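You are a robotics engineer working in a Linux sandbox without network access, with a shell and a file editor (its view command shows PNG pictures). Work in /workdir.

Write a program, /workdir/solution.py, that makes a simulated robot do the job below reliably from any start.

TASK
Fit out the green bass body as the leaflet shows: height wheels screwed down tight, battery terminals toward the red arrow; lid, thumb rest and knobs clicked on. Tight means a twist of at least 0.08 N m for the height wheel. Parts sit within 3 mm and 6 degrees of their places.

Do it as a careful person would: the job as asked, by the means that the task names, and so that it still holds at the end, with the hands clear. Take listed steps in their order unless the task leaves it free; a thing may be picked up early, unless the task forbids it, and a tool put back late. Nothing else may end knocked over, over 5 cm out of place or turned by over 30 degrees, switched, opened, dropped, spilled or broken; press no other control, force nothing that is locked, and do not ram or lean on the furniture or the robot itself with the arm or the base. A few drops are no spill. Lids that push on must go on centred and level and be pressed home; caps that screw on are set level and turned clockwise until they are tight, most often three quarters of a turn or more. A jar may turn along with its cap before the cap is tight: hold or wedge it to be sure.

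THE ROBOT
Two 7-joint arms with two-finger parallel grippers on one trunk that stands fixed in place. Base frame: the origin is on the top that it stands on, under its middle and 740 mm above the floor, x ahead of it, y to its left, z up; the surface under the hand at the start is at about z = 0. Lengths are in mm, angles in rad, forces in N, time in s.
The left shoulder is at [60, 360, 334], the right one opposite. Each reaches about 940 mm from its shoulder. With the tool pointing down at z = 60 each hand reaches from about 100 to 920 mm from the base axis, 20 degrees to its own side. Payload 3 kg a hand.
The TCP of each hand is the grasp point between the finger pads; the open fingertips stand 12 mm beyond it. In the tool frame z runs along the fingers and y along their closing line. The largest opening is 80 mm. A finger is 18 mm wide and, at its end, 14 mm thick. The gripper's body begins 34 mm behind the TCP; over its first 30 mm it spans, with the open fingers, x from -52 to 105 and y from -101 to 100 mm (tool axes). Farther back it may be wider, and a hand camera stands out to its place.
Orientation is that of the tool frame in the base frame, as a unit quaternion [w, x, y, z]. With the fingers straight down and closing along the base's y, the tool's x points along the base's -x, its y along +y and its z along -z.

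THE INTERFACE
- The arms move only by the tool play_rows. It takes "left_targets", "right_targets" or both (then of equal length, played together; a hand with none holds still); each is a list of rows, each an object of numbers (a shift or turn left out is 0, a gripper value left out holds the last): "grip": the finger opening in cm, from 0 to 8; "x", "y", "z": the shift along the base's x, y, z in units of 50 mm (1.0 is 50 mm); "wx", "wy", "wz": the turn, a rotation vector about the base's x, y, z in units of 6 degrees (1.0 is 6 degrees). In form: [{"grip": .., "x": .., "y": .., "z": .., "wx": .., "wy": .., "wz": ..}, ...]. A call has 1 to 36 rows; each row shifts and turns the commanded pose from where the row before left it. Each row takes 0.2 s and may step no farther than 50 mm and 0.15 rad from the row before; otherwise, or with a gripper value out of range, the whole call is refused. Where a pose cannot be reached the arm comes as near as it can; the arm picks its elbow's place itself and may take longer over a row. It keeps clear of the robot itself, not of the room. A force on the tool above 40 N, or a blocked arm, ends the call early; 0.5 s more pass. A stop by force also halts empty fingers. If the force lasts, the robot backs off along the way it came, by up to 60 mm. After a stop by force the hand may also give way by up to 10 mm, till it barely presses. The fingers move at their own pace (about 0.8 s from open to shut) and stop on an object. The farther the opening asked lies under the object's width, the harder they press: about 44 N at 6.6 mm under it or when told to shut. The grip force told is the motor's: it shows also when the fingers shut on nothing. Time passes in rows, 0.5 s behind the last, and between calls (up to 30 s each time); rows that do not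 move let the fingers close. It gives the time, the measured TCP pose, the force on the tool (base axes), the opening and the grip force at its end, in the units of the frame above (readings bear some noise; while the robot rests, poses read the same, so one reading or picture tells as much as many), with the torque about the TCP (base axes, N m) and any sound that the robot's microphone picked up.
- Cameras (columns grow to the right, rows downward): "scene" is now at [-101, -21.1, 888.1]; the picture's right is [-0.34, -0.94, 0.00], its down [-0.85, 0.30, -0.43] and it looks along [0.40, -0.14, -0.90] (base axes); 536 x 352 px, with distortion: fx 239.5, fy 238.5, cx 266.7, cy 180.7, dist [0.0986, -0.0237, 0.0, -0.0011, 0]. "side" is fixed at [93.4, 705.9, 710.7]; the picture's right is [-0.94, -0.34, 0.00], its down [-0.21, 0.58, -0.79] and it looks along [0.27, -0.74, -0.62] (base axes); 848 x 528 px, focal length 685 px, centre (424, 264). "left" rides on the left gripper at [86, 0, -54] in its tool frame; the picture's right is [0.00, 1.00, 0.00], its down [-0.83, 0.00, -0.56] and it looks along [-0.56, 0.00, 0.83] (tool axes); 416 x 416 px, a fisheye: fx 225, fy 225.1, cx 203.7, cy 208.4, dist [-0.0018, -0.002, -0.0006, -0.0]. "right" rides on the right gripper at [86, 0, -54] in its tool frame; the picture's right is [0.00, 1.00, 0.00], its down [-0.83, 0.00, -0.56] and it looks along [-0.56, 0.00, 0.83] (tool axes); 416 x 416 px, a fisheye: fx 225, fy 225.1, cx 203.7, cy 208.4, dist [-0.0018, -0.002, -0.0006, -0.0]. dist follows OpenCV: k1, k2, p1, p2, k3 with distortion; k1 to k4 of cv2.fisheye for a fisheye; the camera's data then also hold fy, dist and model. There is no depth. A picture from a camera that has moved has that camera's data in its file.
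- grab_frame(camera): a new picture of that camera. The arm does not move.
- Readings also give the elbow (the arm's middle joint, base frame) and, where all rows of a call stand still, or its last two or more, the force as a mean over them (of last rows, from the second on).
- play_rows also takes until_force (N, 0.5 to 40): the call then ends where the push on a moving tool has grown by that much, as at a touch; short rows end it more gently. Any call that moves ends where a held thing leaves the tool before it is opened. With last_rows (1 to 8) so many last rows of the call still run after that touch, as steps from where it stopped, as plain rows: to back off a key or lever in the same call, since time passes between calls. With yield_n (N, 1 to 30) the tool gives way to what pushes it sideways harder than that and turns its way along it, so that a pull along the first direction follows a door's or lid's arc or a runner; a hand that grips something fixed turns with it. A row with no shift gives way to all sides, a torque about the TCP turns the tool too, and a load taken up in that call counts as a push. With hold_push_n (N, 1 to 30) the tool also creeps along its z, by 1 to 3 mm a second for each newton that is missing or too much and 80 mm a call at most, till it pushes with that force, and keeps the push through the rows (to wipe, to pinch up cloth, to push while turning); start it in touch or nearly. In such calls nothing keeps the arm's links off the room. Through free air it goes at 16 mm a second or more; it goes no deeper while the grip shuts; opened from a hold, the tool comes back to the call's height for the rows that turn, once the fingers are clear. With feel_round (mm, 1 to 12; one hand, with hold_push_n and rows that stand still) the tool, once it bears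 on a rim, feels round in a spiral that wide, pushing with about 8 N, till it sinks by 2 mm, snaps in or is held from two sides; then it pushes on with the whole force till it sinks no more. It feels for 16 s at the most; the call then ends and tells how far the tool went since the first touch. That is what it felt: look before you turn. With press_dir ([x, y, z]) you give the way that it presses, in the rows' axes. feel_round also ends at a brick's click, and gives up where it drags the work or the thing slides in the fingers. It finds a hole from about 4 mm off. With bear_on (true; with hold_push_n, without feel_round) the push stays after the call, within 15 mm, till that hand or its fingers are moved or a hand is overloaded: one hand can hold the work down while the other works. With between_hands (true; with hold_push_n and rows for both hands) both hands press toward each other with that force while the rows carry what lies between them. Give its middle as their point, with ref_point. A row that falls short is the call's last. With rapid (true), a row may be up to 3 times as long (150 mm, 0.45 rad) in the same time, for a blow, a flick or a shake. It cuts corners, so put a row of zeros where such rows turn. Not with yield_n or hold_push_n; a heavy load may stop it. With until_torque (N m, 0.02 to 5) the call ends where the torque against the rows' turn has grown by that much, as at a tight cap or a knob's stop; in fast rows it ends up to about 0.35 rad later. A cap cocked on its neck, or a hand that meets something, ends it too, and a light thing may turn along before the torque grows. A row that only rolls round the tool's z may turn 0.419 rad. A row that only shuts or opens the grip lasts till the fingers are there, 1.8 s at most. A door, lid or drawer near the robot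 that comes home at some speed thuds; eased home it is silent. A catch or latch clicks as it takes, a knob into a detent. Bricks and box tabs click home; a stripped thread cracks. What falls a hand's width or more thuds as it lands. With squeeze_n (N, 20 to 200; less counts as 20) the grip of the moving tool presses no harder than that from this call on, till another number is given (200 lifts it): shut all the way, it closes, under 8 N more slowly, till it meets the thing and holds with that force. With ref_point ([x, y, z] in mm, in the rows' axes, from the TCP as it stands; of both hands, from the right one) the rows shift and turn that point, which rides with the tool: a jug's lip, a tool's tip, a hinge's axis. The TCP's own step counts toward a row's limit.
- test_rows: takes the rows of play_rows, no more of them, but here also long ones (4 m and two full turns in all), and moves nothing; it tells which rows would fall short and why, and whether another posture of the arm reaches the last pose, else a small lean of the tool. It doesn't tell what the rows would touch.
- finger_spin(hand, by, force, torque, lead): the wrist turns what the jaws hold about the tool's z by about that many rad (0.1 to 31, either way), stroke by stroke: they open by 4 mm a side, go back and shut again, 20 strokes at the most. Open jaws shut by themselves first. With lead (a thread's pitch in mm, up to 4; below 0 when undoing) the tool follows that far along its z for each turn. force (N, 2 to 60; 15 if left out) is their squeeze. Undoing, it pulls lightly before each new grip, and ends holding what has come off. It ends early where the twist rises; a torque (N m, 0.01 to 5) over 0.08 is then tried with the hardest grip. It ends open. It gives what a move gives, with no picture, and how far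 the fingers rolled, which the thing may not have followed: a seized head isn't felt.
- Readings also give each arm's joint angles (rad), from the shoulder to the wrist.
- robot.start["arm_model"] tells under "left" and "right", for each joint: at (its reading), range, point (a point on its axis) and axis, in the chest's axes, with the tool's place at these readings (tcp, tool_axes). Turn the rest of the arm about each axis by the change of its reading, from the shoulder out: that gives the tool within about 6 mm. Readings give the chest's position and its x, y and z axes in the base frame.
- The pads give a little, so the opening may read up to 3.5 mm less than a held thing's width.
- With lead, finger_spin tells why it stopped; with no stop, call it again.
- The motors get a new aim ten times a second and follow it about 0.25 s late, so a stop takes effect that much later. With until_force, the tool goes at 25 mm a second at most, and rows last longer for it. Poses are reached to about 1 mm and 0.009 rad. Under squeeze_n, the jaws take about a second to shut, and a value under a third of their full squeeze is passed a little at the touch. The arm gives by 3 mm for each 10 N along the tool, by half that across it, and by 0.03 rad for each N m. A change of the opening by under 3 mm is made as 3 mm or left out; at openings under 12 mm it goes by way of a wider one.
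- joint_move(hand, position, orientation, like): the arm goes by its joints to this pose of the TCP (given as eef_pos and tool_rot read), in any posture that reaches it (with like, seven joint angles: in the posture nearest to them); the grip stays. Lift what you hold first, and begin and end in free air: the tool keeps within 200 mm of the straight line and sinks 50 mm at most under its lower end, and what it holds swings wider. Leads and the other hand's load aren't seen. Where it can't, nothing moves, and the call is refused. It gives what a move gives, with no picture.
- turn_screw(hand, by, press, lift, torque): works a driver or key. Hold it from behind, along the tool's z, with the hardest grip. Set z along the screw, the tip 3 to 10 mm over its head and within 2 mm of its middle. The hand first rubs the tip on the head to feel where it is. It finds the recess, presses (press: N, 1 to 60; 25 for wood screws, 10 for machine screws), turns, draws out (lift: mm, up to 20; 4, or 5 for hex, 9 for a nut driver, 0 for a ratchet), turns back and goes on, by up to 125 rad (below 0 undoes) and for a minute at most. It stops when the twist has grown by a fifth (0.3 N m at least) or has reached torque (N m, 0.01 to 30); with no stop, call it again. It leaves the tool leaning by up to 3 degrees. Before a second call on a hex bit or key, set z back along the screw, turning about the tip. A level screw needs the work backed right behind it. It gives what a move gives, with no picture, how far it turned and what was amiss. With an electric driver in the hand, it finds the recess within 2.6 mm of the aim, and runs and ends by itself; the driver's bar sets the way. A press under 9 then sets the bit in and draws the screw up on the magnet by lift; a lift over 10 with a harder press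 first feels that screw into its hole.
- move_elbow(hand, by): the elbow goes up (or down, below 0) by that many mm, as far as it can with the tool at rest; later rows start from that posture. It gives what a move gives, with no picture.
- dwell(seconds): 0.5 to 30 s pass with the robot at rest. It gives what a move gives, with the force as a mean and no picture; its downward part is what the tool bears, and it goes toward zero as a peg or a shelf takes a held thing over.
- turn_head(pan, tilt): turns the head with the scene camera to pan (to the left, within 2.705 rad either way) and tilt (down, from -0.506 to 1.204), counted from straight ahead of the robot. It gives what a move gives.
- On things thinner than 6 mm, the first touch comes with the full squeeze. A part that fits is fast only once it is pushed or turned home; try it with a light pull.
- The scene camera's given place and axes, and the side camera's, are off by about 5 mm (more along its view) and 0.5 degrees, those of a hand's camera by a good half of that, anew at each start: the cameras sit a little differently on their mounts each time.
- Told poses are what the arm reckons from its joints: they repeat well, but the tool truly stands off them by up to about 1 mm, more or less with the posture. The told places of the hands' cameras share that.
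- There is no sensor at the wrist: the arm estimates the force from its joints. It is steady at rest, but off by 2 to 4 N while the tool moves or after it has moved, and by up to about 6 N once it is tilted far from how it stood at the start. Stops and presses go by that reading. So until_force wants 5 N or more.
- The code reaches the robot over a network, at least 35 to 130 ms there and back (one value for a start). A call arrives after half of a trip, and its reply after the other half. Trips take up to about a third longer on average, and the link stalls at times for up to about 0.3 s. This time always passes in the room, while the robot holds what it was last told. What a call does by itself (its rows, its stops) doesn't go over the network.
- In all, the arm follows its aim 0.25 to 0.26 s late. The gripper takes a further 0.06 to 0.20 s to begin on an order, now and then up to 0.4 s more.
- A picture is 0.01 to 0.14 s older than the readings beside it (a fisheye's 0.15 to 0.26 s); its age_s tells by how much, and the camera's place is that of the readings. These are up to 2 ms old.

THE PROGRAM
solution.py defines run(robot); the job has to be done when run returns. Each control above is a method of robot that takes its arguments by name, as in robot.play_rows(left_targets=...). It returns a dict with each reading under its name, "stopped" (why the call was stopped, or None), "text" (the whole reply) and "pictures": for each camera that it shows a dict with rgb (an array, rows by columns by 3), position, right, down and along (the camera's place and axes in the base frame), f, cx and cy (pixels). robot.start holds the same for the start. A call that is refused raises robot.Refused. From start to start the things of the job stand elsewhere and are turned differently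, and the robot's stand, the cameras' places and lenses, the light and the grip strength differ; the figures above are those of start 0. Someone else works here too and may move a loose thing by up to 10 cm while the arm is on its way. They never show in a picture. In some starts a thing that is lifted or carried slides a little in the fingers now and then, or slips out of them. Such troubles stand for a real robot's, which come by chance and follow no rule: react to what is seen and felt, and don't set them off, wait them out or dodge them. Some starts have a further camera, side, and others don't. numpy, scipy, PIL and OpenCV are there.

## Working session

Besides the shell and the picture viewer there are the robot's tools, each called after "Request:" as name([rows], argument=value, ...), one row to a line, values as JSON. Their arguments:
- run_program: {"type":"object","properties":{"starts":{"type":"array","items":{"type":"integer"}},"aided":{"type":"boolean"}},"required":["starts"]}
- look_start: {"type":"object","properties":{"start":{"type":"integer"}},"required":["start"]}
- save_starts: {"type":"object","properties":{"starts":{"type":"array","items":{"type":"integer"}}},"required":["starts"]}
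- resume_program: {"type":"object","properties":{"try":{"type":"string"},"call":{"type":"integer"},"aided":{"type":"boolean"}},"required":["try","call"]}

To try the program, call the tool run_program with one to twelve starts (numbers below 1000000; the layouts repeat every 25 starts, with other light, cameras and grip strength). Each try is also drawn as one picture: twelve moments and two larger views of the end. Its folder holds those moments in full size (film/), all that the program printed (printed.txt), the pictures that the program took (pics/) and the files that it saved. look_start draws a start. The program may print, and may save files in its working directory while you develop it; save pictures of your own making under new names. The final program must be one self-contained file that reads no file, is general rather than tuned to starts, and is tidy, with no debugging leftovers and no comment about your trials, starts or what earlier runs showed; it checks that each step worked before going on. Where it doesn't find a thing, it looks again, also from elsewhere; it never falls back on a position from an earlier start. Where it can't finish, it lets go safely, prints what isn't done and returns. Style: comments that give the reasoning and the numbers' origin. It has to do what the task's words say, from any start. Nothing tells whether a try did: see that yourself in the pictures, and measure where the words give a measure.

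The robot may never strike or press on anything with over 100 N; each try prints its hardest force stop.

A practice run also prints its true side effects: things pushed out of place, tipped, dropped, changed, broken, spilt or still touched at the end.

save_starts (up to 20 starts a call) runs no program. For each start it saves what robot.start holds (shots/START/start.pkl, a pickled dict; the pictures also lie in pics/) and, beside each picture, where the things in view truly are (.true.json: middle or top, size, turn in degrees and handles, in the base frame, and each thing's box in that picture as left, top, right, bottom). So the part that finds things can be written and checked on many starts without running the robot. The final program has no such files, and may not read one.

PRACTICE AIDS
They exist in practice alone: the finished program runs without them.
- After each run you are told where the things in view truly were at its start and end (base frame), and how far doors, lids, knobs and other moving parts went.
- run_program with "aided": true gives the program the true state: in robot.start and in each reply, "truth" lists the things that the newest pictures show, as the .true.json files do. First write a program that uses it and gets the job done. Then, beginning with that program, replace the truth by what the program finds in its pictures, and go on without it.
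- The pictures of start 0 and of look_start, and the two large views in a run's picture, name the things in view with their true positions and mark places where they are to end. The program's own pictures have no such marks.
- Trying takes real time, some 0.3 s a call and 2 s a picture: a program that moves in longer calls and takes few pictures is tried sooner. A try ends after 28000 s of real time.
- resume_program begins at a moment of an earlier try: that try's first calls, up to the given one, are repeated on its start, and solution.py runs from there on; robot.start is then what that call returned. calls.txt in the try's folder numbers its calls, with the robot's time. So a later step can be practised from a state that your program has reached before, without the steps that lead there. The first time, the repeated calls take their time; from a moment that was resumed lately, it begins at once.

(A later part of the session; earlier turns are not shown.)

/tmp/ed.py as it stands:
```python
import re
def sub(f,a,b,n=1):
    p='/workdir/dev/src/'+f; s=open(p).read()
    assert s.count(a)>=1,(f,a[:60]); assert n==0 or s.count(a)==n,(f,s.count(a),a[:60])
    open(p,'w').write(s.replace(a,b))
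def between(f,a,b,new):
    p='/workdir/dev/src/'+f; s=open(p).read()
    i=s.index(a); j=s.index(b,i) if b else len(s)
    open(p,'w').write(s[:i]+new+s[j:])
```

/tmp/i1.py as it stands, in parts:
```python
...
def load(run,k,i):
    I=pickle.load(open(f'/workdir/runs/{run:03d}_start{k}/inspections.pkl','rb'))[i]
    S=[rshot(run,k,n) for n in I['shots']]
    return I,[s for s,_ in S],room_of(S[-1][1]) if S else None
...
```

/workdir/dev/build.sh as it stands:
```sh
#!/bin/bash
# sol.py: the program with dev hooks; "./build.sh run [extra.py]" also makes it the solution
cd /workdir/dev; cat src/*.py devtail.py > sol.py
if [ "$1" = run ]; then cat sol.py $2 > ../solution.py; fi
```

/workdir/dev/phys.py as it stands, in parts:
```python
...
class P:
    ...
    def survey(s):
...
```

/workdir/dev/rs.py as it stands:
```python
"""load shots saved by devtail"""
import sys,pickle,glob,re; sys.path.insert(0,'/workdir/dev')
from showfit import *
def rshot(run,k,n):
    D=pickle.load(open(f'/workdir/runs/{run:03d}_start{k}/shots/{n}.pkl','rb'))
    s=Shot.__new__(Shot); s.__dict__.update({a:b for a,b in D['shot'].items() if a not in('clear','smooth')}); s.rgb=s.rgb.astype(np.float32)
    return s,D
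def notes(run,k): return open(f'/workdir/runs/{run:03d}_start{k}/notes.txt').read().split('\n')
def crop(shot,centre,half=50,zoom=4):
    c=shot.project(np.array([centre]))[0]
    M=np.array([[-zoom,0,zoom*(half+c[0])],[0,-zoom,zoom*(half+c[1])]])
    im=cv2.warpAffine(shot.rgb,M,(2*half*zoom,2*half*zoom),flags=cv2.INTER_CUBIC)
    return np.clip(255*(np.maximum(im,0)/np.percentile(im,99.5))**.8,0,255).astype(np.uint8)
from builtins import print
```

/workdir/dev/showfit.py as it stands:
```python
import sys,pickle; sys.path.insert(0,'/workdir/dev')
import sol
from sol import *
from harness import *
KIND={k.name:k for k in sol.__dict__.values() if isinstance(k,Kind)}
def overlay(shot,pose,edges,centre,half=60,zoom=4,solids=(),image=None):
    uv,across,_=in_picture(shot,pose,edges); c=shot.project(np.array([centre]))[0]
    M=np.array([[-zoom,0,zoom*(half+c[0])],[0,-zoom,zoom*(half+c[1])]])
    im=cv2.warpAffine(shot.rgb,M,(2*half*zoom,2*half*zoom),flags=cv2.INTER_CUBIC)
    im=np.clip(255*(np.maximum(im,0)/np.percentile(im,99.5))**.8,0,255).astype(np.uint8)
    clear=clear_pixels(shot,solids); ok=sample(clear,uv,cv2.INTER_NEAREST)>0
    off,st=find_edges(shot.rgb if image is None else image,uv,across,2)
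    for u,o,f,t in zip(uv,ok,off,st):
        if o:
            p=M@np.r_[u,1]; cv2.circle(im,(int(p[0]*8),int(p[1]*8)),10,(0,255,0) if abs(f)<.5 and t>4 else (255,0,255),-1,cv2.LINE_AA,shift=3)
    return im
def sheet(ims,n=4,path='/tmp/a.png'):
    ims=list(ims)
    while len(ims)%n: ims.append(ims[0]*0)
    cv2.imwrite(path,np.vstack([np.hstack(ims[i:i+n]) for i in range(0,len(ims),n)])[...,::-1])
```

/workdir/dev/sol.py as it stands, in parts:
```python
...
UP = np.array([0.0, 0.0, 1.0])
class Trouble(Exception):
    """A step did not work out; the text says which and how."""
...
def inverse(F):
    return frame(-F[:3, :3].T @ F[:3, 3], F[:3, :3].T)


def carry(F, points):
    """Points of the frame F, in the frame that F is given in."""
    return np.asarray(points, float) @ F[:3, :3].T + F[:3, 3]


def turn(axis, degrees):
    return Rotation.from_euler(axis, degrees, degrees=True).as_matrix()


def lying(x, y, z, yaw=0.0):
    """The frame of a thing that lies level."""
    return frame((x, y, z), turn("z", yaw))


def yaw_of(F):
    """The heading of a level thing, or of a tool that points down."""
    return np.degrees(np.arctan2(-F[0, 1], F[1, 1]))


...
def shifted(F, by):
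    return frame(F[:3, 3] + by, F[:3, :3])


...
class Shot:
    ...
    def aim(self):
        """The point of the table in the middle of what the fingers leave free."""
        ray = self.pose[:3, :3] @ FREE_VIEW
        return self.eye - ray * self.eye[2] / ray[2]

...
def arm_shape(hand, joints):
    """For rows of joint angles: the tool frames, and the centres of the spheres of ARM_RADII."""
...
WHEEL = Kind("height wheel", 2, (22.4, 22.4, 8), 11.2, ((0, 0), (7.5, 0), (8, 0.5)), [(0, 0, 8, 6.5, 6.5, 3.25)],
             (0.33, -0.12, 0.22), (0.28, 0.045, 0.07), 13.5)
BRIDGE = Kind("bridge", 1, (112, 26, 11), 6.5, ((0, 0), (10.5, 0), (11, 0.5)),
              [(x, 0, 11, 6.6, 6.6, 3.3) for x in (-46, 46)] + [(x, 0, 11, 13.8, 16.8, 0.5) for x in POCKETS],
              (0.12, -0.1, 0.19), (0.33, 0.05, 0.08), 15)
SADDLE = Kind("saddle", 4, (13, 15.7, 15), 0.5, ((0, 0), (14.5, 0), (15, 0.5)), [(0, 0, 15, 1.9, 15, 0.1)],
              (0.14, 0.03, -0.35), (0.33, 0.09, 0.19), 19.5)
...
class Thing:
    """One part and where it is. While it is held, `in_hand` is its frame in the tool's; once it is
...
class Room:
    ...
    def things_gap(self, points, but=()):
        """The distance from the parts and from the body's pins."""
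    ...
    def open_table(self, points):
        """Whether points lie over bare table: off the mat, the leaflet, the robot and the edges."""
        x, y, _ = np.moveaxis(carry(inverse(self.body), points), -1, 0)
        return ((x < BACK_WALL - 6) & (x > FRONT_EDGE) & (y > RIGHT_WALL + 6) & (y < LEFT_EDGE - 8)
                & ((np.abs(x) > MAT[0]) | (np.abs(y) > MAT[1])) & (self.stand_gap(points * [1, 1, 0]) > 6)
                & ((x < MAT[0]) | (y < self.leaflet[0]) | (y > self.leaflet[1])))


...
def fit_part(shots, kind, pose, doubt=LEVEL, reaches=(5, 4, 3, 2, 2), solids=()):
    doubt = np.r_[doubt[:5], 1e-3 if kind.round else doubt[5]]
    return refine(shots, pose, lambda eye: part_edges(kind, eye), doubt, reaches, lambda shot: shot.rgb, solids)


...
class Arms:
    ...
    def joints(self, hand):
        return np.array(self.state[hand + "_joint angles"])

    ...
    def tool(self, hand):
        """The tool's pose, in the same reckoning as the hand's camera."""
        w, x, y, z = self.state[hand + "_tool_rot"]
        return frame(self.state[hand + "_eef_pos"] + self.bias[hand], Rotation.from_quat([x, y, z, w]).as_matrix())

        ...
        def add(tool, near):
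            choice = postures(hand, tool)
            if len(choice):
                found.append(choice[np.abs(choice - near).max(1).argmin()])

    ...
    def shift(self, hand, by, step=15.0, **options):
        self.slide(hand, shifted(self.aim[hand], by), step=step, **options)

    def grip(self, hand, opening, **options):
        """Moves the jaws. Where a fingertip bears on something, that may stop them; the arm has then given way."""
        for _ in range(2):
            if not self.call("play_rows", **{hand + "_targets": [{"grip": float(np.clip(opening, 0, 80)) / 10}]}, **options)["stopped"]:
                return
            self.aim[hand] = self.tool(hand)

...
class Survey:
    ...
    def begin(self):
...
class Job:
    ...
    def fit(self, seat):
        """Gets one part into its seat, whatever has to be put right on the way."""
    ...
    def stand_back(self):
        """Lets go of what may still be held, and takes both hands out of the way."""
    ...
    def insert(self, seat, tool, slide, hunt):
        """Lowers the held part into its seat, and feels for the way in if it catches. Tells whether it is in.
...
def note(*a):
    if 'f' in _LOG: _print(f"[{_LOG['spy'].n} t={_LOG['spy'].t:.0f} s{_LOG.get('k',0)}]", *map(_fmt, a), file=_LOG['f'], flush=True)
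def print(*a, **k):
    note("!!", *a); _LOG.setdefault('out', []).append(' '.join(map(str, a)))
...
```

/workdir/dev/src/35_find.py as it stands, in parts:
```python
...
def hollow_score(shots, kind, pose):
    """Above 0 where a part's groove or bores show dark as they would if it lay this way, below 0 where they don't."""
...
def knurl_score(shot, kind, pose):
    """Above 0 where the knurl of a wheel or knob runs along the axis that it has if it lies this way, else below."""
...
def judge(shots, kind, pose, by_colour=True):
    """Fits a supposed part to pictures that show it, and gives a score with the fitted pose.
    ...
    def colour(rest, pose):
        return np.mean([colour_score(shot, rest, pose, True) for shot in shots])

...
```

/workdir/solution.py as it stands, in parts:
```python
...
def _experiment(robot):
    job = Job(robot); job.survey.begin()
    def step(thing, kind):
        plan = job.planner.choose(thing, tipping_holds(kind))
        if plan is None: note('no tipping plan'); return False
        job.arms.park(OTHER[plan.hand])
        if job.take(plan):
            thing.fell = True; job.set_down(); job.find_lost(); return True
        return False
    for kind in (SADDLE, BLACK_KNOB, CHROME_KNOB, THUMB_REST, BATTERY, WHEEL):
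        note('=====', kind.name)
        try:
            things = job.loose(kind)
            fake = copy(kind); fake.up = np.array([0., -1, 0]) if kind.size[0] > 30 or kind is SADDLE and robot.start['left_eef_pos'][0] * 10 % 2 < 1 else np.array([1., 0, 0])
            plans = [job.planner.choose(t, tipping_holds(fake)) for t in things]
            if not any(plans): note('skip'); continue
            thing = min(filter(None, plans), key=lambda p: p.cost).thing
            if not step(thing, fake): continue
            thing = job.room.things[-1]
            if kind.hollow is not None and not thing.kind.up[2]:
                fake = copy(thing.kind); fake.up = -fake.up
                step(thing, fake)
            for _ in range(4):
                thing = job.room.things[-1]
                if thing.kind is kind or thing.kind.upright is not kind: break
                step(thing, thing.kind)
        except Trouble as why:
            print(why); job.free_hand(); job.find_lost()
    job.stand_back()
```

View /tmp/a.png

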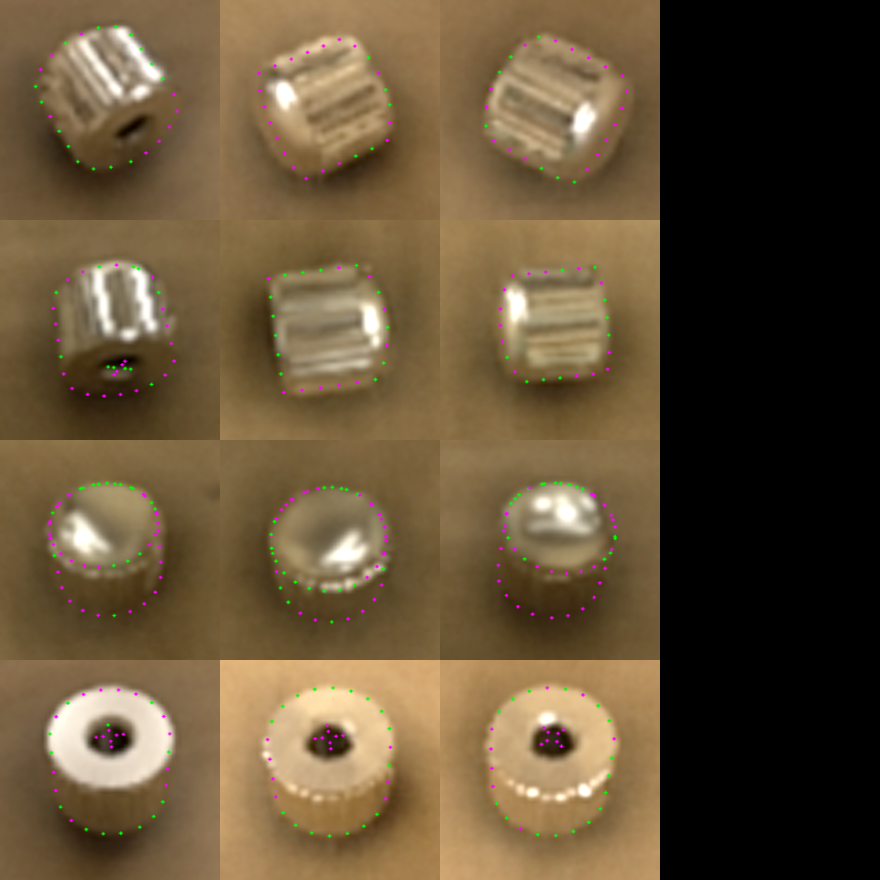

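```bash
cd /workdir/dev; cat > /tmp/e7.py <<'EOF'
import sys; sys.path.insert(0,'/tmp')
from ed import *
between('35_find.py','        for (_, guess), swing, aslant in product','def shows_seated','''        for _, guess in sorted(guesses, key=lambda guess: -guess[0])[:2]:
            footprint = Thing(rest, guess).footprint()
            on_table = room.open_table(footprint).all() and room.things_gap(footprint).min() > 1
            for swing, aslant in product(swings, (False,) if on_table else (False, True)):
                tilt = 0.1 if aslant else 1e-3
                pose, _ = fit_part(shots, rest, guess @ lying(0, 0, 0, swing), (3, 3, 1e-3 if on_table else 3, tilt, tilt, 0.15))
                score, pose = judge(shots, rest, pose, by_colour=False)
                note("fit", kind.name, rest.up, pose[:3, 3], yaw_of(pose), np.degrees(np.arccos(min(pose[2, 2], 1))), score, colour(rest, pose), hollow_score(shots, rest, pose))
                score += hollow_score(shots, rest, pose) + np.mean([knurl_score(shot, rest, pose) for shot in shots])
                thing = Thing(rest, pose)
                thing.fell = rest is not kind or not on_table
                # A tilt lets any model fit a little better, so it has to be earned.
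                yield score + colour(rest, pose) - 0.15 * aslant, thing


''')
EOF
python /tmp/e7.py
cat > /tmp/xb.py <<'EOF'

def _experiment(robot):
    rng = np.random.default_rng(int(abs(robot.start['left_eef_pos'][0] * 100 + robot.start['right_eef_pos'][1] * 7)))
    job = Job(robot); arms = job.arms; job.survey.begin()
    state = dict(where=None, seen=set())
    put, hop, slide = job.put, arms.hop, arms.slide
    def drop(hand, sideways):
        where, state['where'] = state['where'], None
        thing, arms.load[hand] = arms.load[hand], None
        note('DROP', thing.kind.name, where, carry(inverse(job.room.body), arms.tool(hand)[:3, 3]).round())
        by = turn('z', rng.uniform(0, 360)) @ [sideways, 0, 0]
        slide(hand, shifted(arms.aim[hand], by), step=sideways / 4 + 0.1, grip=arms.held_at[hand] + 12, pressing=True)
        arms.shift(hand, 25 * UP if where == 'down' else 0 * UP); arms.grip(hand, 0); arms.load[hand] = thing
        raise Trouble(f"the {thing.kind.name} slipped out (dev)")
    def put2(thing, seat):
        if seat not in state['seen']:
            state['seen'].add(seat)
            state['where'] = rng.choice(['travel', 'over', 'down', None], p=[0.25, 0.2, 0.15, 0.4])
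        try: return put(thing, seat)
        finally: state['where'] = None
    def hop2(hand, tool, like):
        if arms.load[hand] is not None and state['where'] == 'travel' and (rng.random() < 0.5 or tool[2, 3] > 120):
            mid = arms.joints(hand) + rng.uniform(0.2, 0.9) * (like - arms.joints(hand))
            hop(hand, arm_shape(hand, mid)[0][0], mid); drop(hand, 30)
        hop(hand, tool, like)
    def slide2(hand, *goals, **k):
        if arms.load[hand] is not None and state['where'] == 'over': drop(hand, 15)
        if arms.load[hand] is not None and state['where'] == 'down':
            slide(hand, goals[0], shifted(goals[1], rng.uniform(0, 1) * (goals[0] - goals[1])[:3, 3]), **k); drop(hand, 0)
        slide(hand, *goals, **k)
    job.put, arms.hop, arms.slide = put2, hop2, slide2
    fails = 0
    while job.todo and fails < 2:
        seat = job.todo[0]
        try: job.fit(seat)
        except Hopeless as why:
            print('HOPELESS', why); fails += 1; job.lost = []
            job.stand_back()
            job.todo = [s for s in job.todo if s is not seat and not (seat.kind in (WHEEL, BRIDGE) and s.kind in (BRIDGE, SADDLE))]
    job.stand_back()
EOF
./build.sh run /tmp/xb.py
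```

```text
(no output)
```

Request:
run_program(starts=[102,103,105,106,108,109], aided=true)

```text
start 102: the program ran to its end; ended at 2714 s after 1861 calls; force stops 0; side effects: none; picture: runs/023_start102/film.png
truly, at the start (base frame, mm): pickup pad middle [510.0, -354.0, 6.0], turned 111.0 degrees; soapbar pickup middle [240.0, -315.0, 10.0], turned 63.0 degrees; pickup pad middle [264.0, -218.0, 6.0], turned -83.0 degrees; soapbar pickup middle [671.0, -286.0, 10.0], turned -10.0 degrees; bridge bar middle [346.0, 437.0, 6.0], turned 77.0 degrees; saddle middle [449.0, 531.0, 8.0], turned -124.0 degrees; saddle middle [471.0, 428.0, 8.0], turned -174.0 degrees; saddle middle [507.0, 500.0, 8.0], turned 36.0 degrees; saddle middle [341.0, 551.0, 8.0], turned -64.0 degrees; tailpiece middle [119.0, 195.0, 7.0], turned -145.0 degrees; nine-volt battery middle [466.0, -231.0, 9.0], turned 41.0 degrees; height wheel middle [640.0, 370.0, 4.0], turned 167.0 degrees; height wheel middle [588.0, 386.0, 4.0], turned 116.0 degrees; battery lid middle [123.0, -186.0, 7.0], turned -14.0 degrees; wooden thumb rest middle [691.0, 384.0, 8.0], turned 82.0 degrees; black knurled knob middle [414.0, 620.0, 9.0], turned 76.0 degrees
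truly, at the end (base frame, mm): pickup pad middle [374.0, 127.0, 32.0], turned 90.0 degrees; soapbar pickup middle [375.0, 127.0, 47.0], turned 90.0 degrees; pickup pad middle [375.0, 25.0, 32.0], turned -89.0 degrees; soapbar pickup middle [519.0, -208.0, 21.0], turned 37.0 degrees; bridge bar middle [374.0, 197.0, 59.0], turned 91.0 degrees; saddle middle [384.0, 197.0, 67.0], turned -90.0 degrees; saddle middle [346.0, 197.0, 67.0], turned -89.0 degrees; saddle middle [365.0, 197.0, 67.0], turned 90.0 degrees; saddle middle [403.0, 197.0, 67.0], turned -90.0 degrees; tailpiece middle [184.0, 154.0, 30.0], turned 116.0 degrees; nine-volt battery middle [466.0, -231.0, 9.0], turned 41.0 degrees; height wheel middle [328.0, 197.0, 49.0], turned -12.0 degrees; height wheel middle [420.0, 197.0, 49.0], turned 117.0 degrees; battery lid middle [123.0, -186.0, 7.0], turned -14.0 degrees; wooden thumb rest middle [452.0, 75.0, 53.0], turned 90.0 degrees; black knurled knob middle [414.0, 620.0, 9.0], turned 76.0 degrees
done 12 troubles 13 sim 2713.7 real 3069 ['tailpiece: the tailpiece slipped out (dev)', 'HOPELESS a tailpiece is not to be found']

start 103: the program ran to its end; ended at 2168 s after 1482 calls; force stops 0; side effects: none; picture: runs/023_start103/film.png
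truly, at the start (base frame, mm): pickup pad middle [608.0, -469.0, 6.0], turned 35.0 degrees; soapbar pickup middle [457.0, -648.0, 10.0], turned 99.0 degrees; pickup pad middle [310.0, -517.0, 6.0], turned -80.0 degrees; soapbar pickup middle [85.0, -484.0, 10.0], turned -71.0 degrees; bridge bar middle [337.0, 137.0, 6.0], turned 164.0 degrees; saddle middle [526.0, 328.0, 8.0], turned -109.0 degrees; saddle middle [321.0, 318.0, 8.0], turned 73.0 degrees; saddle middle [479.0, 136.0, 8.0], turned -161.0 degrees; saddle middle [211.0, 194.0, 8.0], turned -83.0 degrees; tailpiece middle [598.0, 120.0, 7.0], turned -153.0 degrees; nine-volt battery middle [410.0, -480.0, 9.0], turned -93.0 degrees; height wheel middle [535.0, 146.0, 4.0], turned -139.0 degrees; height wheel middle [544.0, 240.0, 4.0], turned -125.0 degrees; battery lid middle [325.0, -604.0, 7.0], turned -116.0 degrees; wooden thumb rest middle [421.0, 196.0, 8.0], turned -94.0 degrees; black knurled knob middle [372.0, 233.0, 9.0], turned -170.0 degrees
truly, at the end (base frame, mm): soapbar pickup middle [325.0, -123.0, 47.0], turned 91.0 degrees; pickup pad middle [324.0, -123.0, 32.0], turned -89.0 degrees; soapbar pickup middle [324.0, -225.0, 47.0], turned -90.0 degrees; bridge bar middle [323.0, -52.0, 59.0], turned 90.0 degrees; saddle middle [314.0, -52.0, 67.0], turned 90.0 degrees; saddle middle [352.0, -52.0, 67.0], turned 91.0 degrees; saddle middle [271.0, 98.0, 7.0], turned 135.0 degrees; saddle middle [333.0, -52.0, 67.0], turned -89.0 degrees; tailpiece middle [324.0, 4.0, 52.0], turned -89.0 degrees; nine-volt battery middle [428.0, -69.0, 35.0], turned -90.0 degrees; height wheel middle [278.0, -53.0, 49.0], turned -138.0 degrees; height wheel middle [370.0, -52.0, 49.0], turned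 -170.0 degrees; battery lid middle [428.0, -69.0, 51.0], turned 90.0 degrees; wooden thumb rest middle [402.0, -174.0, 53.0], turned -90.0 degrees; black knurled knob middle [204.0, -60.0, 56.0], turned -58.0 degrees; black knurled knob middle [226.0, -17.0, 56.0], turned 98.0 degrees
done 19 troubles 13 sim 2168.2 real 2829 ['chrome knob: the chrome knob slipped out (dev)', 'chrome knob: the chrome knob slipped out (dev)']

start 105: the program ran to its end; ended at 2662 s after 1798 calls; force stops 1, the hardest at 40 N; side effects: none; picture: runs/023_start105/film.png
truly, at the start (base frame, mm): pickup pad middle [146.0, -248.0, 6.0], turned 31.0 degrees; soapbar pickup middle [650.0, -377.0, 10.0], turned 157.0 degrees; pickup pad middle [346.0, -261.0, 6.0], turned -127.0 degrees; soapbar pickup middle [434.0, -401.0, 10.0], turned -104.0 degrees; bridge bar middle [347.0, 512.0, 6.0], turned -166.0 degrees; saddle middle [496.0, 500.0, 8.0], turned 77.0 degrees; saddle middle [197.0, 492.0, 8.0], turned 155.0 degrees; saddle middle [230.0, 513.0, 8.0], turned -80.0 degrees; saddle middle [540.0, 531.0, 8.0], turned -18.0 degrees; tailpiece middle [506.0, 392.0, 7.0], turned -70.0 degrees; nine-volt battery middle [564.0, -213.0, 9.0], turned 134.0 degrees; height wheel middle [544.0, 483.0, 4.0], turned 142.0 degrees; height wheel middle [293.0, 399.0, 4.0], turned -99.0 degrees; battery lid middle [317.0, -418.0, 7.0], turned -1.0 degrees; wooden thumb rest middle [686.0, 432.0, 8.0], turned -93.0 degrees; black knurled knob middle [617.0, 378.0, 9.0], turned -108.0 degrees
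truly, at the end (base frame, mm): pickup pad middle [375.0, 25.0, 32.0], turned 90.0 degrees; soapbar pickup middle [376.0, 25.0, 47.0], turned -90.0 degrees; pickup pad middle [375.0, 126.0, 32.0], turned -90.0 degrees; soapbar pickup middle [376.0, 127.0, 47.0], turned -90.0 degrees; bridge bar middle [347.0, 512.0, 6.0], turned -166.0 degrees; saddle middle [496.0, 500.0, 8.0], turned 77.0 degrees; saddle middle [197.0, 492.0, 8.0], turned 155.0 degrees; saddle middle [230.0, 513.0, 8.0], turned -80.0 degrees; saddle middle [540.0, 531.0, 8.0], turned -18.0 degrees; tailpiece middle [375.0, 253.0, 52.0], turned 90.0 degrees; nine-volt battery middle [479.0, 178.0, 35.0], turned -91.0 degrees; height wheel middle [421.0, 197.0, 49.0], turned 134.0 degrees; height wheel middle [329.0, 197.0, 53.0], turned -105.0 degrees; battery lid middle [479.0, 180.0, 51.0], turned 90.0 degrees; wooden thumb rest middle [453.0, 75.0, 53.0], turned -90.0 degrees; black knurled knob middle [255.0, 190.0, 56.0], turned 67.0 degrees
done 19 troubles 16 sim 2661.9 real 3165 ['black knob: the black knob slipped out (dev)', 'black knob: the black knob slipped out (dev)']

start 106: the program ran to its end; ended at 2669 s after 1395 calls; force stops 6, the hardest at 40 N; side effects: none; picture: runs/023_start106/film.png
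truly, at the start (base frame, mm): pickup pad middle [194.0, -225.0, 6.0], turned 42.0 degrees; soapbar pickup middle [514.0, -235.0, 10.0], turned 79.0 degrees; pickup pad middle [346.0, -226.0, 6.0], turned -90.0 degrees; soapbar pickup middle [604.0, -377.0, 10.0], turned 64.0 degrees; bridge bar middle [431.0, 349.0, 6.0], turned 118.0 degrees; saddle middle [290.0, 366.0, 8.0], turned -168.0 degrees; saddle middle [287.0, 400.0, 8.0], turned -178.0 degrees; saddle middle [213.0, 471.0, 8.0], turned -122.0 degrees; saddle middle [524.0, 458.0, 8.0], turned 172.0 degrees; tailpiece middle [653.0, 487.0, 7.0], turned 76.0 degrees; nine-volt battery middle [278.0, -319.0, 9.0], turned 55.0 degrees; height wheel middle [316.0, 328.0, 4.0], turned 88.0 degrees; height wheel middle [424.0, 500.0, 4.0], turned 66.0 degrees; battery lid middle [367.0, -368.0, 7.0], turned -38.0 degrees; wooden thumb rest middle [435.0, 419.0, 8.0], turned -9.0 degrees; black knurled knob middle [446.0, 594.0, 9.0], turned 120.0 degrees
truly, at the end (base frame, mm): pickup pad middle [375.0, 26.0, 32.0], turned -90.0 degrees; soapbar pickup middle [374.0, 127.0, 47.0], turned 90.0 degrees; pickup pad middle [373.0, 127.0, 32.0], turned -90.0 degrees; soapbar pickup middle [375.0, 25.0, 47.0], turned 91.0 degrees; bridge bar middle [440.0, 196.0, 64.0], turned 90.0 degrees; saddle middle [290.0, 366.0, 8.0], turned -168.0 degrees; saddle middle [287.0, 400.0, 8.0], turned -178.0 degrees; saddle middle [213.0, 471.0, 8.0], turned -122.0 degrees; saddle middle [524.0, 458.0, 8.0], turned 172.0 degrees; tailpiece middle [373.0, 253.0, 52.0], turned 90.0 degrees; nine-volt battery middle [374.0, -205.0, 9.0], turned -90.0 degrees; height wheel middle [327.0, 197.0, 49.0], turned 29.0 degrees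; height wheel middle [419.0, 197.0, 49.0], turned 29.0 degrees; battery lid middle [367.0, -368.0, 7.0], turned -38.0 degrees; wooden thumb rest middle [452.0, 76.0, 53.0], turned 90.0 degrees; black knurled knob middle [446.0, 594.0, 9.0], turned 120.0 degrees
done 13 troubles 17 sim 2669.3 real 3557 ['battery: it would not go home', 'HOPELESS the battery would not go into its place']

start 108: the program ran to its end; ended at 2416 s after 1641 calls; force stops 0; side effects: none; picture: runs/023_start108/film.png
truly, at the start (base frame, mm): pickup pad middle [379.0, -417.0, 6.0], turned -112.0 degrees; soapbar pickup middle [647.0, -577.0, 10.0], turned 144.0 degrees; pickup pad middle [254.0, -501.0, 6.0], turned -102.0 degrees; soapbar pickup middle [534.0, -573.0, 10.0], turned -156.0 degrees; bridge bar middle [373.0, 171.0, 6.0], turned -55.0 degrees; saddle middle [283.0, 264.0, 8.0], turned -20.0 degrees; saddle middle [325.0, 247.0, 8.0], turned 123.0 degrees; saddle middle [267.0, 187.0, 8.0], turned 27.0 degrees; saddle middle [522.0, 307.0, 8.0], turned -49.0 degrees; tailpiece middle [525.0, 238.0, 7.0], turned -95.0 degrees; nine-volt battery middle [164.0, -444.0, 9.0], turned 77.0 degrees; height wheel middle [557.0, 160.0, 4.0], turned -98.0 degrees; height wheel middle [478.0, 127.0, 4.0], turned -139.0 degrees; battery lid middle [399.0, -599.0, 7.0], turned -113.0 degrees; wooden thumb rest middle [475.0, 192.0, 8.0], turned -177.0 degrees; black knurled knob middle [473.0, 368.0, 9.0], turned 177.0 degrees
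truly, at the end (base frame, mm): pickup pad middle [375.0, -174.0, 32.0], turned -90.0 degrees; soapbar pickup middle [375.0, -175.0, 47.0], turned -90.0 degrees; pickup pad middle [375.0, -73.0, 32.0], turned 90.0 degrees; soapbar pickup middle [375.0, -72.0, 47.0], turned -90.0 degrees; bridge bar middle [375.0, -3.0, 59.0], turned -90.0 degrees; saddle middle [385.0, -3.0, 67.0], turned -91.0 degrees; saddle middle [347.0, -3.0, 67.0], turned 89.0 degrees; saddle middle [366.0, -3.0, 67.0], turned -90.0 degrees; saddle middle [403.0, -3.0, 67.0], turned -90.0 degrees; tailpiece middle [374.0, 54.0, 52.0], turned 90.0 degrees; nine-volt battery middle [478.0, -20.0, 35.0], turned -91.0 degrees; height wheel middle [421.0, -3.0, 49.0], turned -129.0 degrees; height wheel middle [329.0, -3.0, 49.0], turned -168.0 degrees; battery lid middle [479.0, -20.0, 51.0], turned -90.0 degrees; wooden thumb rest middle [453.0, -125.0, 53.0], turned -90.0 degrees; black knurled knob middle [276.0, 33.0, 56.0], turned 38.0 degrees
done 19 troubles 15 sim 2416.0 real 3067 ['black knob: the black knob slipped out (dev)', 'black knob: the black knob slipped out (dev)']

start 109: the program ran to its end; ended at 2926 s after 2066 calls; force stops 0; side effects: none; picture: runs/023_start109/film.png
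truly, at the start (base frame, mm): pickup pad middle [242.0, -304.0, 6.0], turned -142.0 degrees; soapbar pickup middle [529.0, -219.0, 10.0], turned -96.0 degrees; pickup pad middle [397.0, -320.0, 6.0], turned -63.0 degrees; soapbar pickup middle [654.0, -238.0, 10.0], turned 163.0 degrees; bridge bar middle [482.0, 525.0, 6.0], turned -162.0 degrees; saddle middle [204.0, 374.0, 8.0], turned -167.0 degrees; saddle middle [364.0, 480.0, 8.0], turned 139.0 degrees; saddle middle [574.0, 316.0, 8.0], turned 115.0 degrees; saddle middle [570.0, 372.0, 8.0], turned -132.0 degrees; tailpiece middle [649.0, 429.0, 7.0], turned -121.0 degrees; nine-volt battery middle [101.0, -11.0, 9.0], turned -24.0 degrees; height wheel middle [246.0, 499.0, 4.0], turned 127.0 degrees; height wheel middle [431.0, 352.0, 4.0], turned 89.0 degrees; battery lid middle [146.0, -102.0, 7.0], turned -46.0 degrees; wooden thumb rest middle [487.0, 366.0, 8.0], turned -78.0 degrees; black knurled knob middle [360.0, 365.0, 9.0], turned 96.0 degrees
truly, at the end (base frame, mm): pickup pad middle [375.0, 26.0, 32.0], turned -90.0 degrees; soapbar pickup middle [375.0, 128.0, 47.0], turned -90.0 degrees; pickup pad middle [375.0, 127.0, 32.0], turned -89.0 degrees; soapbar pickup middle [375.0, 26.0, 47.0], turned -90.0 degrees; bridge bar middle [482.0, 525.0, 6.0], turned -162.0 degrees; saddle middle [204.0, 374.0, 8.0], turned -167.0 degrees; saddle middle [364.0, 480.0, 8.0], turned 139.0 degrees; saddle middle [574.0, 316.0, 8.0], turned 115.0 degrees; saddle middle [570.0, 372.0, 8.0], turned -132.0 degrees; tailpiece middle [374.0, 253.0, 52.0], turned -90.0 degrees; nine-volt battery middle [478.0, 181.0, 35.0], turned -90.0 degrees; height wheel middle [379.0, -55.0, 30.0], turned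 -50.0 degrees; height wheel middle [420.0, 197.0, 49.0], turned 89.0 degrees; battery lid middle [478.0, 180.0, 51.0], turned 90.0 degrees; wooden thumb rest middle [453.0, 75.0, 53.0], turned -90.0 degrees; black knurled knob middle [276.0, 233.0, 56.0], turned 94.0 degrees
done 16 troubles 61 sim 2925.6 real 3256 ['black knob: the black knob is no longer where it was', 'HOPELESS the black knob would not go into its place']
```

```bash
cd /workdir/runs; cat > /tmp/s1.sh <<'EOF'
for d in /workdir/runs/$1_start${2:-*}; do echo == $(basename $d); grep -E "DROP|INSPECT|TRUE |!!" $d/notes.txt | grep -v "(dev)" | sed -E "s/array//g; s/np.float64//g; s/\[[0-9]+ t=[0-9]+ /[/; s/ +/ /g; s/'yaw', [-0-9.]+, //; s/[(),']//g; s/\[ /[/g; s/([0-9])\.[0-9]*([] ])/\1\2/g" | awk '/INSPECT/{next} /TRUE/{sub(/TRUE [a-z -]+/,"T ")} {k=$0; sub(/^[^ ]* /,"",k); if(k==p){c++; next} if(c)print "  x" c; c=0; p=k; print}' | cut -c1-110; done
EOF
bash /tmp/s1.sh 023 '10[235]'
```

```text
== 023_start102
[s31] DROP pad travel [-64 -147 110]
[s34] T [312 -72 51] tilt 0 FOUND [0 0 1] [312 -72 50] 2
[s38] T [374 -205 6] tilt 0 FOUND [0 0 1] [372 -205 5 ] 32
[s48] DROP pickup travel [95 -189 124]
[s52] T [468 -118 55] tilt 0 FOUND [0 0 1] [466 -118 55] -69
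[s53] !! pickup: the pickup slipped out of the right hand
[s56] T [519 -208 21] tilt 75 FOUND None
  x1
[s69] T [267 -370 10] tilt 0 FOUND [0 0 1] [281 -381  10] -33
[s74] T [379 -394 10] tilt 0 FOUND [0 0 1] [377 -394 10 ] -33
[s80] !! pickup: the pickup is no longer where it was
[s112] T [519 -208 21] tilt 75 FOUND None
  x7
[s179] !! HOPELESS a pickup is not to be found
[s192] DROP bridge down [-0 121 121]
[s195] T [374 196 59] tilt 0 FOUND [0 0 1] [374  195 58 ] 0
[s199] DROP saddle over [33 122 122]
[s203] T [402 197 68] tilt 34 FOUND [0 0 1] [397 196 69] 1
[s207] T [423 380 8] tilt 0 FOUND [0 0 1] [423 379 7 ] 31
[s215] DROP saddle travel [-2 441 70]
[s218] T [376 518 8] tilt 0 FOUND [0 0 1] [376 517 7 ] 24
[s227] DROP saddle over [71 122 123]
[s231] T [443 196 53] tilt 0 FOUND [0 0 1] [443 195 52] 0
[s235] T [434 375 8] tilt 0 FOUND [0 0 1] [434 374 7 ] 2
[s243] DROP saddle travel [73 270 77]
[s247] T [449 347 8] tilt 0 FOUND [0 0 1] [449 346 7 ] 2
[s259] DROP thumb rest over [79 60 122]
[s262] T [453 136 53] tilt 0 FOUND [0 0 1] [453 135 52] -90
[s266] T [454 375 8] tilt 0 FOUND [0 0 1] [454 374 7] 90
[s274] DROP tailpiece travel [-188 79 111]
[s277] T [184 154 30] tilt 29 FOUND None
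  x5
[s313] T [519 -208 21] tilt 75 FOUND None
  x2
[s342] T [184 154 30] tilt 29 FOUND None
  x1
[s345] !! HOPELESS a tailpiece is not to be found
== 023_start103
[s26] DROP pad down [-1 51 84]
[s56] DROP bridge travel [7 244 98]
[s60] T [327 67 8] tilt 9 FOUND [0 0 1] [326 66 7] 0
[s63] !! bridge: the bridge is no longer where it was
[s66] T [326 121 6] tilt 0 FOUND [0 0 1] [326 121 5 ] 0
[s80] DROP saddle down [-8 122 105]
[s84] T [314 -52 67] tilt 0 FOUND [1 0 0] [304 -52 69] 179
[s88] T [302 126 7] tilt 90 FOUND [1 0 0] [276 103 6 ] -145
[s89] !! saddle: the saddle is no longer where it was
[s93] T [276 104 7] tilt 90 FOUND [1 0 0] [275 104 6 ] -145
[s94] !! saddle: the saddle is no longer where it was
[s97] T [276 104 7] tilt 90 FOUND [1 0 0] [274 104 6 ] -146
[s98] !! saddle: the saddle is no longer where it was
[s101] T [276 104 7] tilt 90 FOUND [1 0 0] [301 127 6 ] 35
[s106] T [301 127 8] tilt 0 FOUND [0 0 1] [301 127 7 ] -83
[s130] DROP tailpiece over [-60 177 122]
[s134] T [262 2 63] tilt 14 FOUND None
[s140] T [262 2 63] tilt 14 FOUND [0 0 1] [261  -3 53] -7
[s146] T [202 125 7] tilt 0 FOUND [0 0 1] [199 124 7 ] 2
[s154] DROP battery over [104 165 122]
[s157] T [429 -3 54] tilt 0 FOUND [0 0 1] [427 -1 53] -88
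[s161] T [381 127 9] tilt 0 FOUND [0 0 1] [379 127 8 ] -87
[s173] DROP black knob over [-54 116 122]
[s177] T [221 -102 55] tilt 90 FOUND None
[s183] T [221 -102 55] tilt 90 FOUND [1 0 0] [219 -102 55] 105
[s188] T [301 125 10] tilt 90 FOUND [1 0 0] [301 125 9 ] 48
[s193] T [298 130 9] tilt 0 FOUND [0 0 1] [297  129 9 ] 0
[s200] DROP black knob travel [-14 294 86]
[s203] T [308 118 9] tilt 0 FOUND [0 0 1] [308 118 9 ] 0
[s212] DROP chrome knob down [-115 69 115]
[s215] T [272 99 7] tilt 90 FOUND [0 0 1] [209 -106 57 ] 0
[s220] T [272 99 7] tilt 90 FOUND [0 0 1] [300 126 9 ] 0
[s229] DROP chrome knob over [-43 -5 122]
[s232] T [271 98 7] tilt 90 FOUND [0 0 1] [282 -181 51] 0
[s237] T [271 98 7] tilt 90 FOUND [0 0 1] [302 125 9 ] 0
== 023_start105
[s27] DROP pad travel [5 -306 72]
[s31] T [380 -232 6] tilt 0 FOUND [0 0 1] [379 -232 5 ] -38
[s38] !! pad: the left arm cant get down to the pad that way
[s38] !! pad: joint_move was refused: it found no way there; nothing moved
[s55] DROP pad down [0 -50 118]
[s64] !! pickup: the pickup slipped out of the right hand
[s67] T [680 -389 10] tilt 0 FOUND [0 0 1] [678 -390 10 ] 80
[s73] DROP pickup over [-60 -51 122]
[s76] T [316 22 55] tilt 0 FOUND [0 0 1] [314 21 55] 0
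[s78] T [315 -225 10] tilt 0 FOUND [0 0 1] [314 -226 10 ] 0
[s87] DROP height wheel over [17 69 122]
[s90] T [393 162 57] tilt 90 FOUND [1 0 0] [388 161 66] 92
[s91] !! height wheel: the right arm was stopped: stopped in row 3 right hand: the arm was blocked; the comman
[s96] T [377 -204 4] tilt 0 FOUND [0 0 1] [375 -205 4 ] 0
[s105] DROP height wheel down [-46 121 103]
[s109] T [329 197 53] tilt 0 FOUND [1 0 0] [325 199 50] 125
[s110] !! height wheel: the height wheel is no longer where it was
[s114] T [329 197 53] tilt 0 FOUND None
  x2
[s127] T [329 197 53] tilt 0 FOUND [1 0 0] [416 199 60] 158
[s128] !! height wheel: the height wheel is no longer where it was
[s131] T [329 197 53] tilt 0 FOUND [0 0 1] [419 194 52] 0
[s132] !! height wheel: the height wheel is no longer where it was
[s136] T [329 197 53] tilt 0 FOUND None
  x12
[s223] !! HOPELESS a height wheel is not to be found
[s228] DROP thumb rest down [79 0 76]
[s232] T [453 75 54] tilt 0 FOUND [0 0 1] [453 74 54] 91
[s236] T [336 -205 8] tilt 0 FOUND [0 0 1] [336 -205 7] 61
[s260] DROP black knob down [-98 158 82]
[s264] T [329 197 53] tilt 0 FOUND [0 0 -1] [276 234 58] 0
[s268] T [329 197 53] tilt 0 FOUND [1 0 0] [414 -222 9 ] -153
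[s272] T [329 197 53] tilt 0 FOUND [0 0 1] [418 -226 9 ] 0
[s281] DROP black knob down [-120 114 91]
[s284] T [255 190 57] tilt 0 FOUND [0 0 1] [251 190 49] 0
[s289] T [171 77 9] tilt 0 FOUND [0 0 1] [169 76 9 ] 0
```

```bash
bash /tmp/s1.sh 023 '10[689]' | sed 's/ FOUND/ F/' | head -120
```

```text
== 023_start106
[s44] DROP pickup down [0 -51 80]
[s47] T [376 25 47] tilt 0 F [0 0 1] [374 26 47 ] 0
[s51] DROP height wheel over [47 60 122]
[s54] T [456 129 49] tilt 180 F [0 0 1] [456 128 48 ] 0
[s56] T [373 -202 4] tilt 180 F [0 0 1] [372 -201  4 ] 0
[s60] !! Not done: a height wheel has not come tight.
[s68] DROP bridge over [60 120 122]
[s72] T [440 192 65] tilt 27 F None
  x8
[s141] !! HOPELESS a bridge is not to be found
[s148] DROP tailpiece travel [267 380 92]
[s151] T [641 461 7] tilt 0 F [0 0 1] [641 461 7 ] -12
[s161] !! battery: it would not go home
[s165] T [374 -206 9] tilt 0 F [0 0 1] [373 -203 8 ] -90
[s170] !! battery: it would not go home
[s173] T [474 375 9] tilt 0 F [0 0 1] [474 376 8 ] -90
[s177] !! battery: the left arm was stopped: stopped in row 9 left hand: the force on the tool passed its limi
  x5
[s201] !! battery: it would not go home
[s202] T [474 -245 9] tilt 0 F [0 0 1] [472 -241  8 ] -62
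[s207] !! battery: it would not go home
[s211] T [374 -205 9] tilt 0 F [0 0 1] [373 -202  8 ] -90
[s211] !! HOPELESS the battery would not go into its place
== 023_start108
[s28] DROP pad down [1 51 68]
[s32] DROP pad over [59 -51 122]
[s35] T [434 -177 51] tilt 0 F [0 0 1] [433 -175 51] -1
[s40] T [393 -444 6] tilt 0 F [0 0 1] [391 -442 5 ] -2
[s53] DROP pickup over [61 -51 122]
[s56] T [438 -173 55] tilt 0 F [0 0 1] [436 -171 55] -1
[s61] T [394 -444 10] tilt 0 F [0 0 1] [393 -443 10 ] -1
[s73] DROP height wheel travel [90 220 84]
[s76] T [465 95 7] tilt 0 F [0 0 1] [464 95 7] 0
[s77] !! height wheel: the height wheel is no longer where it was
[s81] T [465 95 7] tilt 0 F [0 0 1] [464 95  7] 0
[s86] T [555 156 4] tilt 0 F [0 0 1] [555 156 4 ] 0
[s94] DROP bridge over [-59 121 121]
[s98] T [310 16 55] tilt 22 F [0 0 1] [309 18 55] 7
[s103] T [616 316 6] tilt 0 F [0 0 1] [615 316 5 ] 7
[s110] !! saddle: the saddle is no longer where it was
[s115] DROP saddle travel [151 265 111]
[s119] T [528 141 8] tilt 0 F [0 0 1] [528 141 7 ] 32
[s128] DROP saddle over [50 121 122]
[s131] T [447 -3 53] tilt 180 F [0 0 -1] [445  -2 51] -2
[s135] T [373 182 7] tilt 90 F [1 0 0] [371 182 6 ] -79
[s140] T [375 177 7] tilt 90 F [1 0 0] [375 176 6 ] 43
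[s145] T [377 180 8] tilt 0 F [0 0 1] [376 180 7 ] -75
[s153] DROP saddle travel [-67 313 89]
[s156] T [296 199 8] tilt 0 F [0 0 1] [295  199 7 ] 49
[s165] DROP saddle travel [168 308 70]
[s168] T [547 180 8] tilt 0 F [0 0 1] [547 179 7 ] 52
[s177] DROP thumb rest down [78 1 106]
[s180] T [468 -125 53] tilt 90 F [0 -0 -1] [467  -125  52] -87
[s185] T [395 -427 8] tilt 180 F [0 -0 -1] [394 -426 7] 33
[s190] T [395 -427 8] tilt 90 F [0 -1 0] [394 -426 7 ] -145
[s195] T [393 -424 8] tilt 90 F [0 -1 0] [392 -423 7 ] -55
[s200] T [395 -426 8] tilt 0 F [0 0 1] [394  -425 7] 35
[s207] DROP tailpiece travel [118 270 89]
[s210] T [504 144 9] tilt 2 F [0 0 1] [503 143 8] 70
[s214] T [495 176 7] tilt 0 F [0 0 1] [494 175 7 ] 70
[s233] DROP black knob down [-98 157 102]
[s236] T [276 33 57] tilt 0 F [0 0 -1] [273  30 59] 0
[s240] T [197 115 10] tilt 88 F [1 0 0] [195 115 9 ] 63
[s244] T [396 178 9] tilt 0 F [0 0 1] [395 177 9 ] 0
[s252] DROP black knob down [-119 114 111]
[s255] TRUE None F [0 0 1] [257 -11  49] 0
[s262] TRUE None F [0 0 1] [170 100 9 ] 0
== 023_start109
[s26] DROP pad travel [112 -132 98]
[s30] T [484 -57 51] tilt 0 F [0 0 1] [483 -57 51] 10
[s35] T [376 -224 6] tilt 0 F [0 0 1] [374 -223 5 ] 11
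[s43] DROP pad down [-1 -52 81]
[s47] DROP pickup travel [148 -264 85]
[s50] T [516 -199 10] tilt 0 F [0 0 1] [514 -199 10 ] -9
[s69] DROP height wheel travel [1 -123 117]
[s72] T [379 -55 30] tilt 0 F [0 0 1] [377 -54 30] 0
[s72] !! height wheel: no hand can get at the height wheel
  x27
[s72] !! HOPELESS the height wheel would not go into its place
[s75] DROP thumb rest travel [119 215 100]
[s78] T [491 291 11] tilt 0 F [0 -1 0] [492 278 10] 98
[s83] T [473 377 8] tilt 0 F [0 0 1] [472 376 7] -82
[s96] DROP battery travel [2 -307 67]
[s100] T [375 -233 9] tilt 0 F [0 0 1] [372 -233 8 ] -9
[s117] DROP black knob over [-150 62 121]
[s120] TRUE None F None
  x2
[s130] TRUE None F [1 0 0] [222 299 0] -90
[s131] !! black knob: the black knob is no longer where it was
[s133] TRUE None F [1 0 0] [221 300 1] -89
[s133] !! black knob: joint_move was refused: it found no way there; nothing moved
[s134] !! black knob: the black knob is no longer where it was
[s136] TRUE None F [1 0 0] [222 300 0] 0
[s139] !! black knob: the black knob is no longer where it was
[s141] TRUE None F [1 0 0] [222 300 0] 0
[s142] !! black knob: the black knob is no longer where it was
[s144] TRUE None F [1 0 0] [222 300 1] -90
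[s145] !! black knob: the black knob is no longer where it was
[s147] TRUE None F [1 0 0] [222 300 0] 0
[s148] !! black knob: the black knob is no longer where it was
[s150] TRUE None F [1 0 0] [222 300 0] 0
[s153] !! black knob: the black knob is no longer where it was
[s155] TRUE None F [1 0 0] [222 300 0] 0
[s156] !! black knob: the black knob is no longer where it was
[s156] !! black knob: the left arm was stopped: stopped left hand: the arm was blocked arm near the robots bod
[s158] TRUE None F [1 0 0] [222  299 2 ] -90
[s159] !! black knob: the black knob is no longer where it was
[s161] TRUE None F [1 0 0] [222 300 1 ] 0
[s162] !! black knob: the black knob is no longer where it was
[s164] TRUE None F [1 0 0] [222  300  1] 0
[s165] !! black knob: the black knob is no longer where it was
[s167] TRUE None F [1 0 0] [222 300 2] 0
[s168] !! black knob: the black knob is no longer where it was
[s170] TRUE None F [1 0 0] [222 300 2] 0
[s171] !! black knob: the black knob is no longer where it was
[s173] TRUE None F [1 0 0] [222 300 2] 0
[s174] !! black knob: the black knob is no longer where it was
[s176] TRUE None F [1 0 0] [222 299  1] -90
[s177] !! black knob: the black knob is no longer where it was
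```

```bash
cd /workdir/dev; grep -E "s5[6-9]\]|s60\]" ../runs/023_start106/notes.txt | grep -vE " fit " | cut -c1-140 | awk '/spin/{if(c++%5)next}1' | head -24; grep -E "find_again" ../runs/023_start10[389]/notes.txt | awk '{for(i=1;i<=NF;i++) if($i ~ /^[0-9]\.[0-9][0-9]$/){ if($i<0.8) print; break}}' | cut -c13-130 | head -12; cat > /tmp/v2.py <<'EOF'
import sys; sys.path.insert(0,'/workdir/dev')
from rs import *
ims=[]
for k,ns,c,h in ((106,(52,53,55,56),None,26),(108,(74,75,84,85),None,26),(109,(128,129,130,131),(222,300,5),70)):
    for n in ns:
        s,D=rshot(23,k,n)
        cc=c or {(106,0):(456,129,49),(106,1):(373,-202,4),(108,0):(465,95,7),(108,1):(555,156,4)}[k,ns.index(n)//2]
        ims.append(cv2.resize(crop(s,cc,h,4),(230,230),interpolation=cv2.INTER_AREA))
sheet(ims,4)
EOF
python /tmp/v2.py
```

```text
[318 t=494 s56] INSPECT height wheel [ 372.83 -202.6    -0.48] 1 1.49 (array([0., 0., 1.]), array([ 372.28, -201.5 ,   -0.  ]), np.float64(0
[318 t=494 s56] TRUE ('height wheel', array([ 373., -202.,    4.]), 'yaw', 77.0, 'tilt', 180) FOUND (array([0., 0., 1.]), array([ 372.28, -2
[320 t=494 s56] plan height wheel [ 372. -202.] right plain cost 0.3 yaw 60 lean 0 open 36
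[323 t=498 s57] find_again height wheel 1.47 [-0.13 -0.01] 0.00
[327 t=501 s58] find_again height wheel 1.39 [0.01 0.02] 0.00
[329 t=504 s58] grip height wheel 22.00 39.80
[331 t=505 s59] TRUE-IN-HAND height wheel [ 1.17 -1.1  -0.26] tilt 180
[337 t=511 s60] TRUE-IN-HAND height wheel [ 1.35  1.13 -0.13] tilt 180
[337 t=511 s60] body [-0.15  0.03 -0.17] 0.64
[339 t=518 s60] down -1.32 [0.33 0.47] [-0.9  1.3  0.1] False
[339 t=518 s60] in at [0.33 0.47] yaw 150.07
[342 t=529 s60] spin [ 0.84 -0.07 15.18] 3.49  35.00
[352 t=630 s60] spin [-0.06 -0.47 14.98] 20.95  35.10
[362 t=720 s60] spin [-0.06 -0.27 15.98] 38.40  35.10
[372 t=823 s60] spin [-0.66 -0.47 15.98] 55.86  34.60
[382 t=922 s60] spin [ 0.54 -0.57 15.58] 73.31  34.60
[388 t=978 s60] !! Not done: a height wheel has not come tight.
[389 t=980 s60] == 5 height wheel things 19
[391 t=980 s60] plan height wheel [316. 327.] right plain cost 2.2 yaw -90 lean 0 open 36
start108/notes.txt:[416 t=697 s77] find_again height wheel 0.44 [0.2  0.12] -0.00
start108/notes.txt:[606 t=1075 s110] find_again saddle 0.72 [-0.01  0.01] -0.15
start108/notes.txt:[1386 t=2092 s237] find_again black knob 0.76 [0.8  0.89] -0.00
start109/notes.txt:[838 t=1211 s131] find_again black knob 0.57 [ 1.58 -1.04] 0.75
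start109/notes.txt:[876 t=1266 s134] find_again black knob 0.47 [-0.47  2.88] 0.20
start109/notes.txt:[902 t=1306 s137] find_again black knob 0.77 [-1.51 -1.07] -0.81
start109/notes.txt:[911 t=1318 s138] find_again black knob 0.77 [ -6.75 -28.61] 1.70
start109/notes.txt:[922 t=1333 s139] find_again black knob 0.48 [-0.59 -0.98] -0.52
start109/notes.txt:[948 t=1372 s142] find_again black knob 0.48 [-2.42 -4.25] 0.41
start109/notes.txt:[968 t=1399 s145] find_again black knob 0.64 [ 0.74 -0.54] -0.42
start109/notes.txt:[989 t=1428 s148] find_again black knob 0.44 [-1.54 -4.18] -0.24
start109/notes.txt:[1024 t=1479 s152] find_again black knob 0.79 [ -6.5  -28.77] 1.85
```

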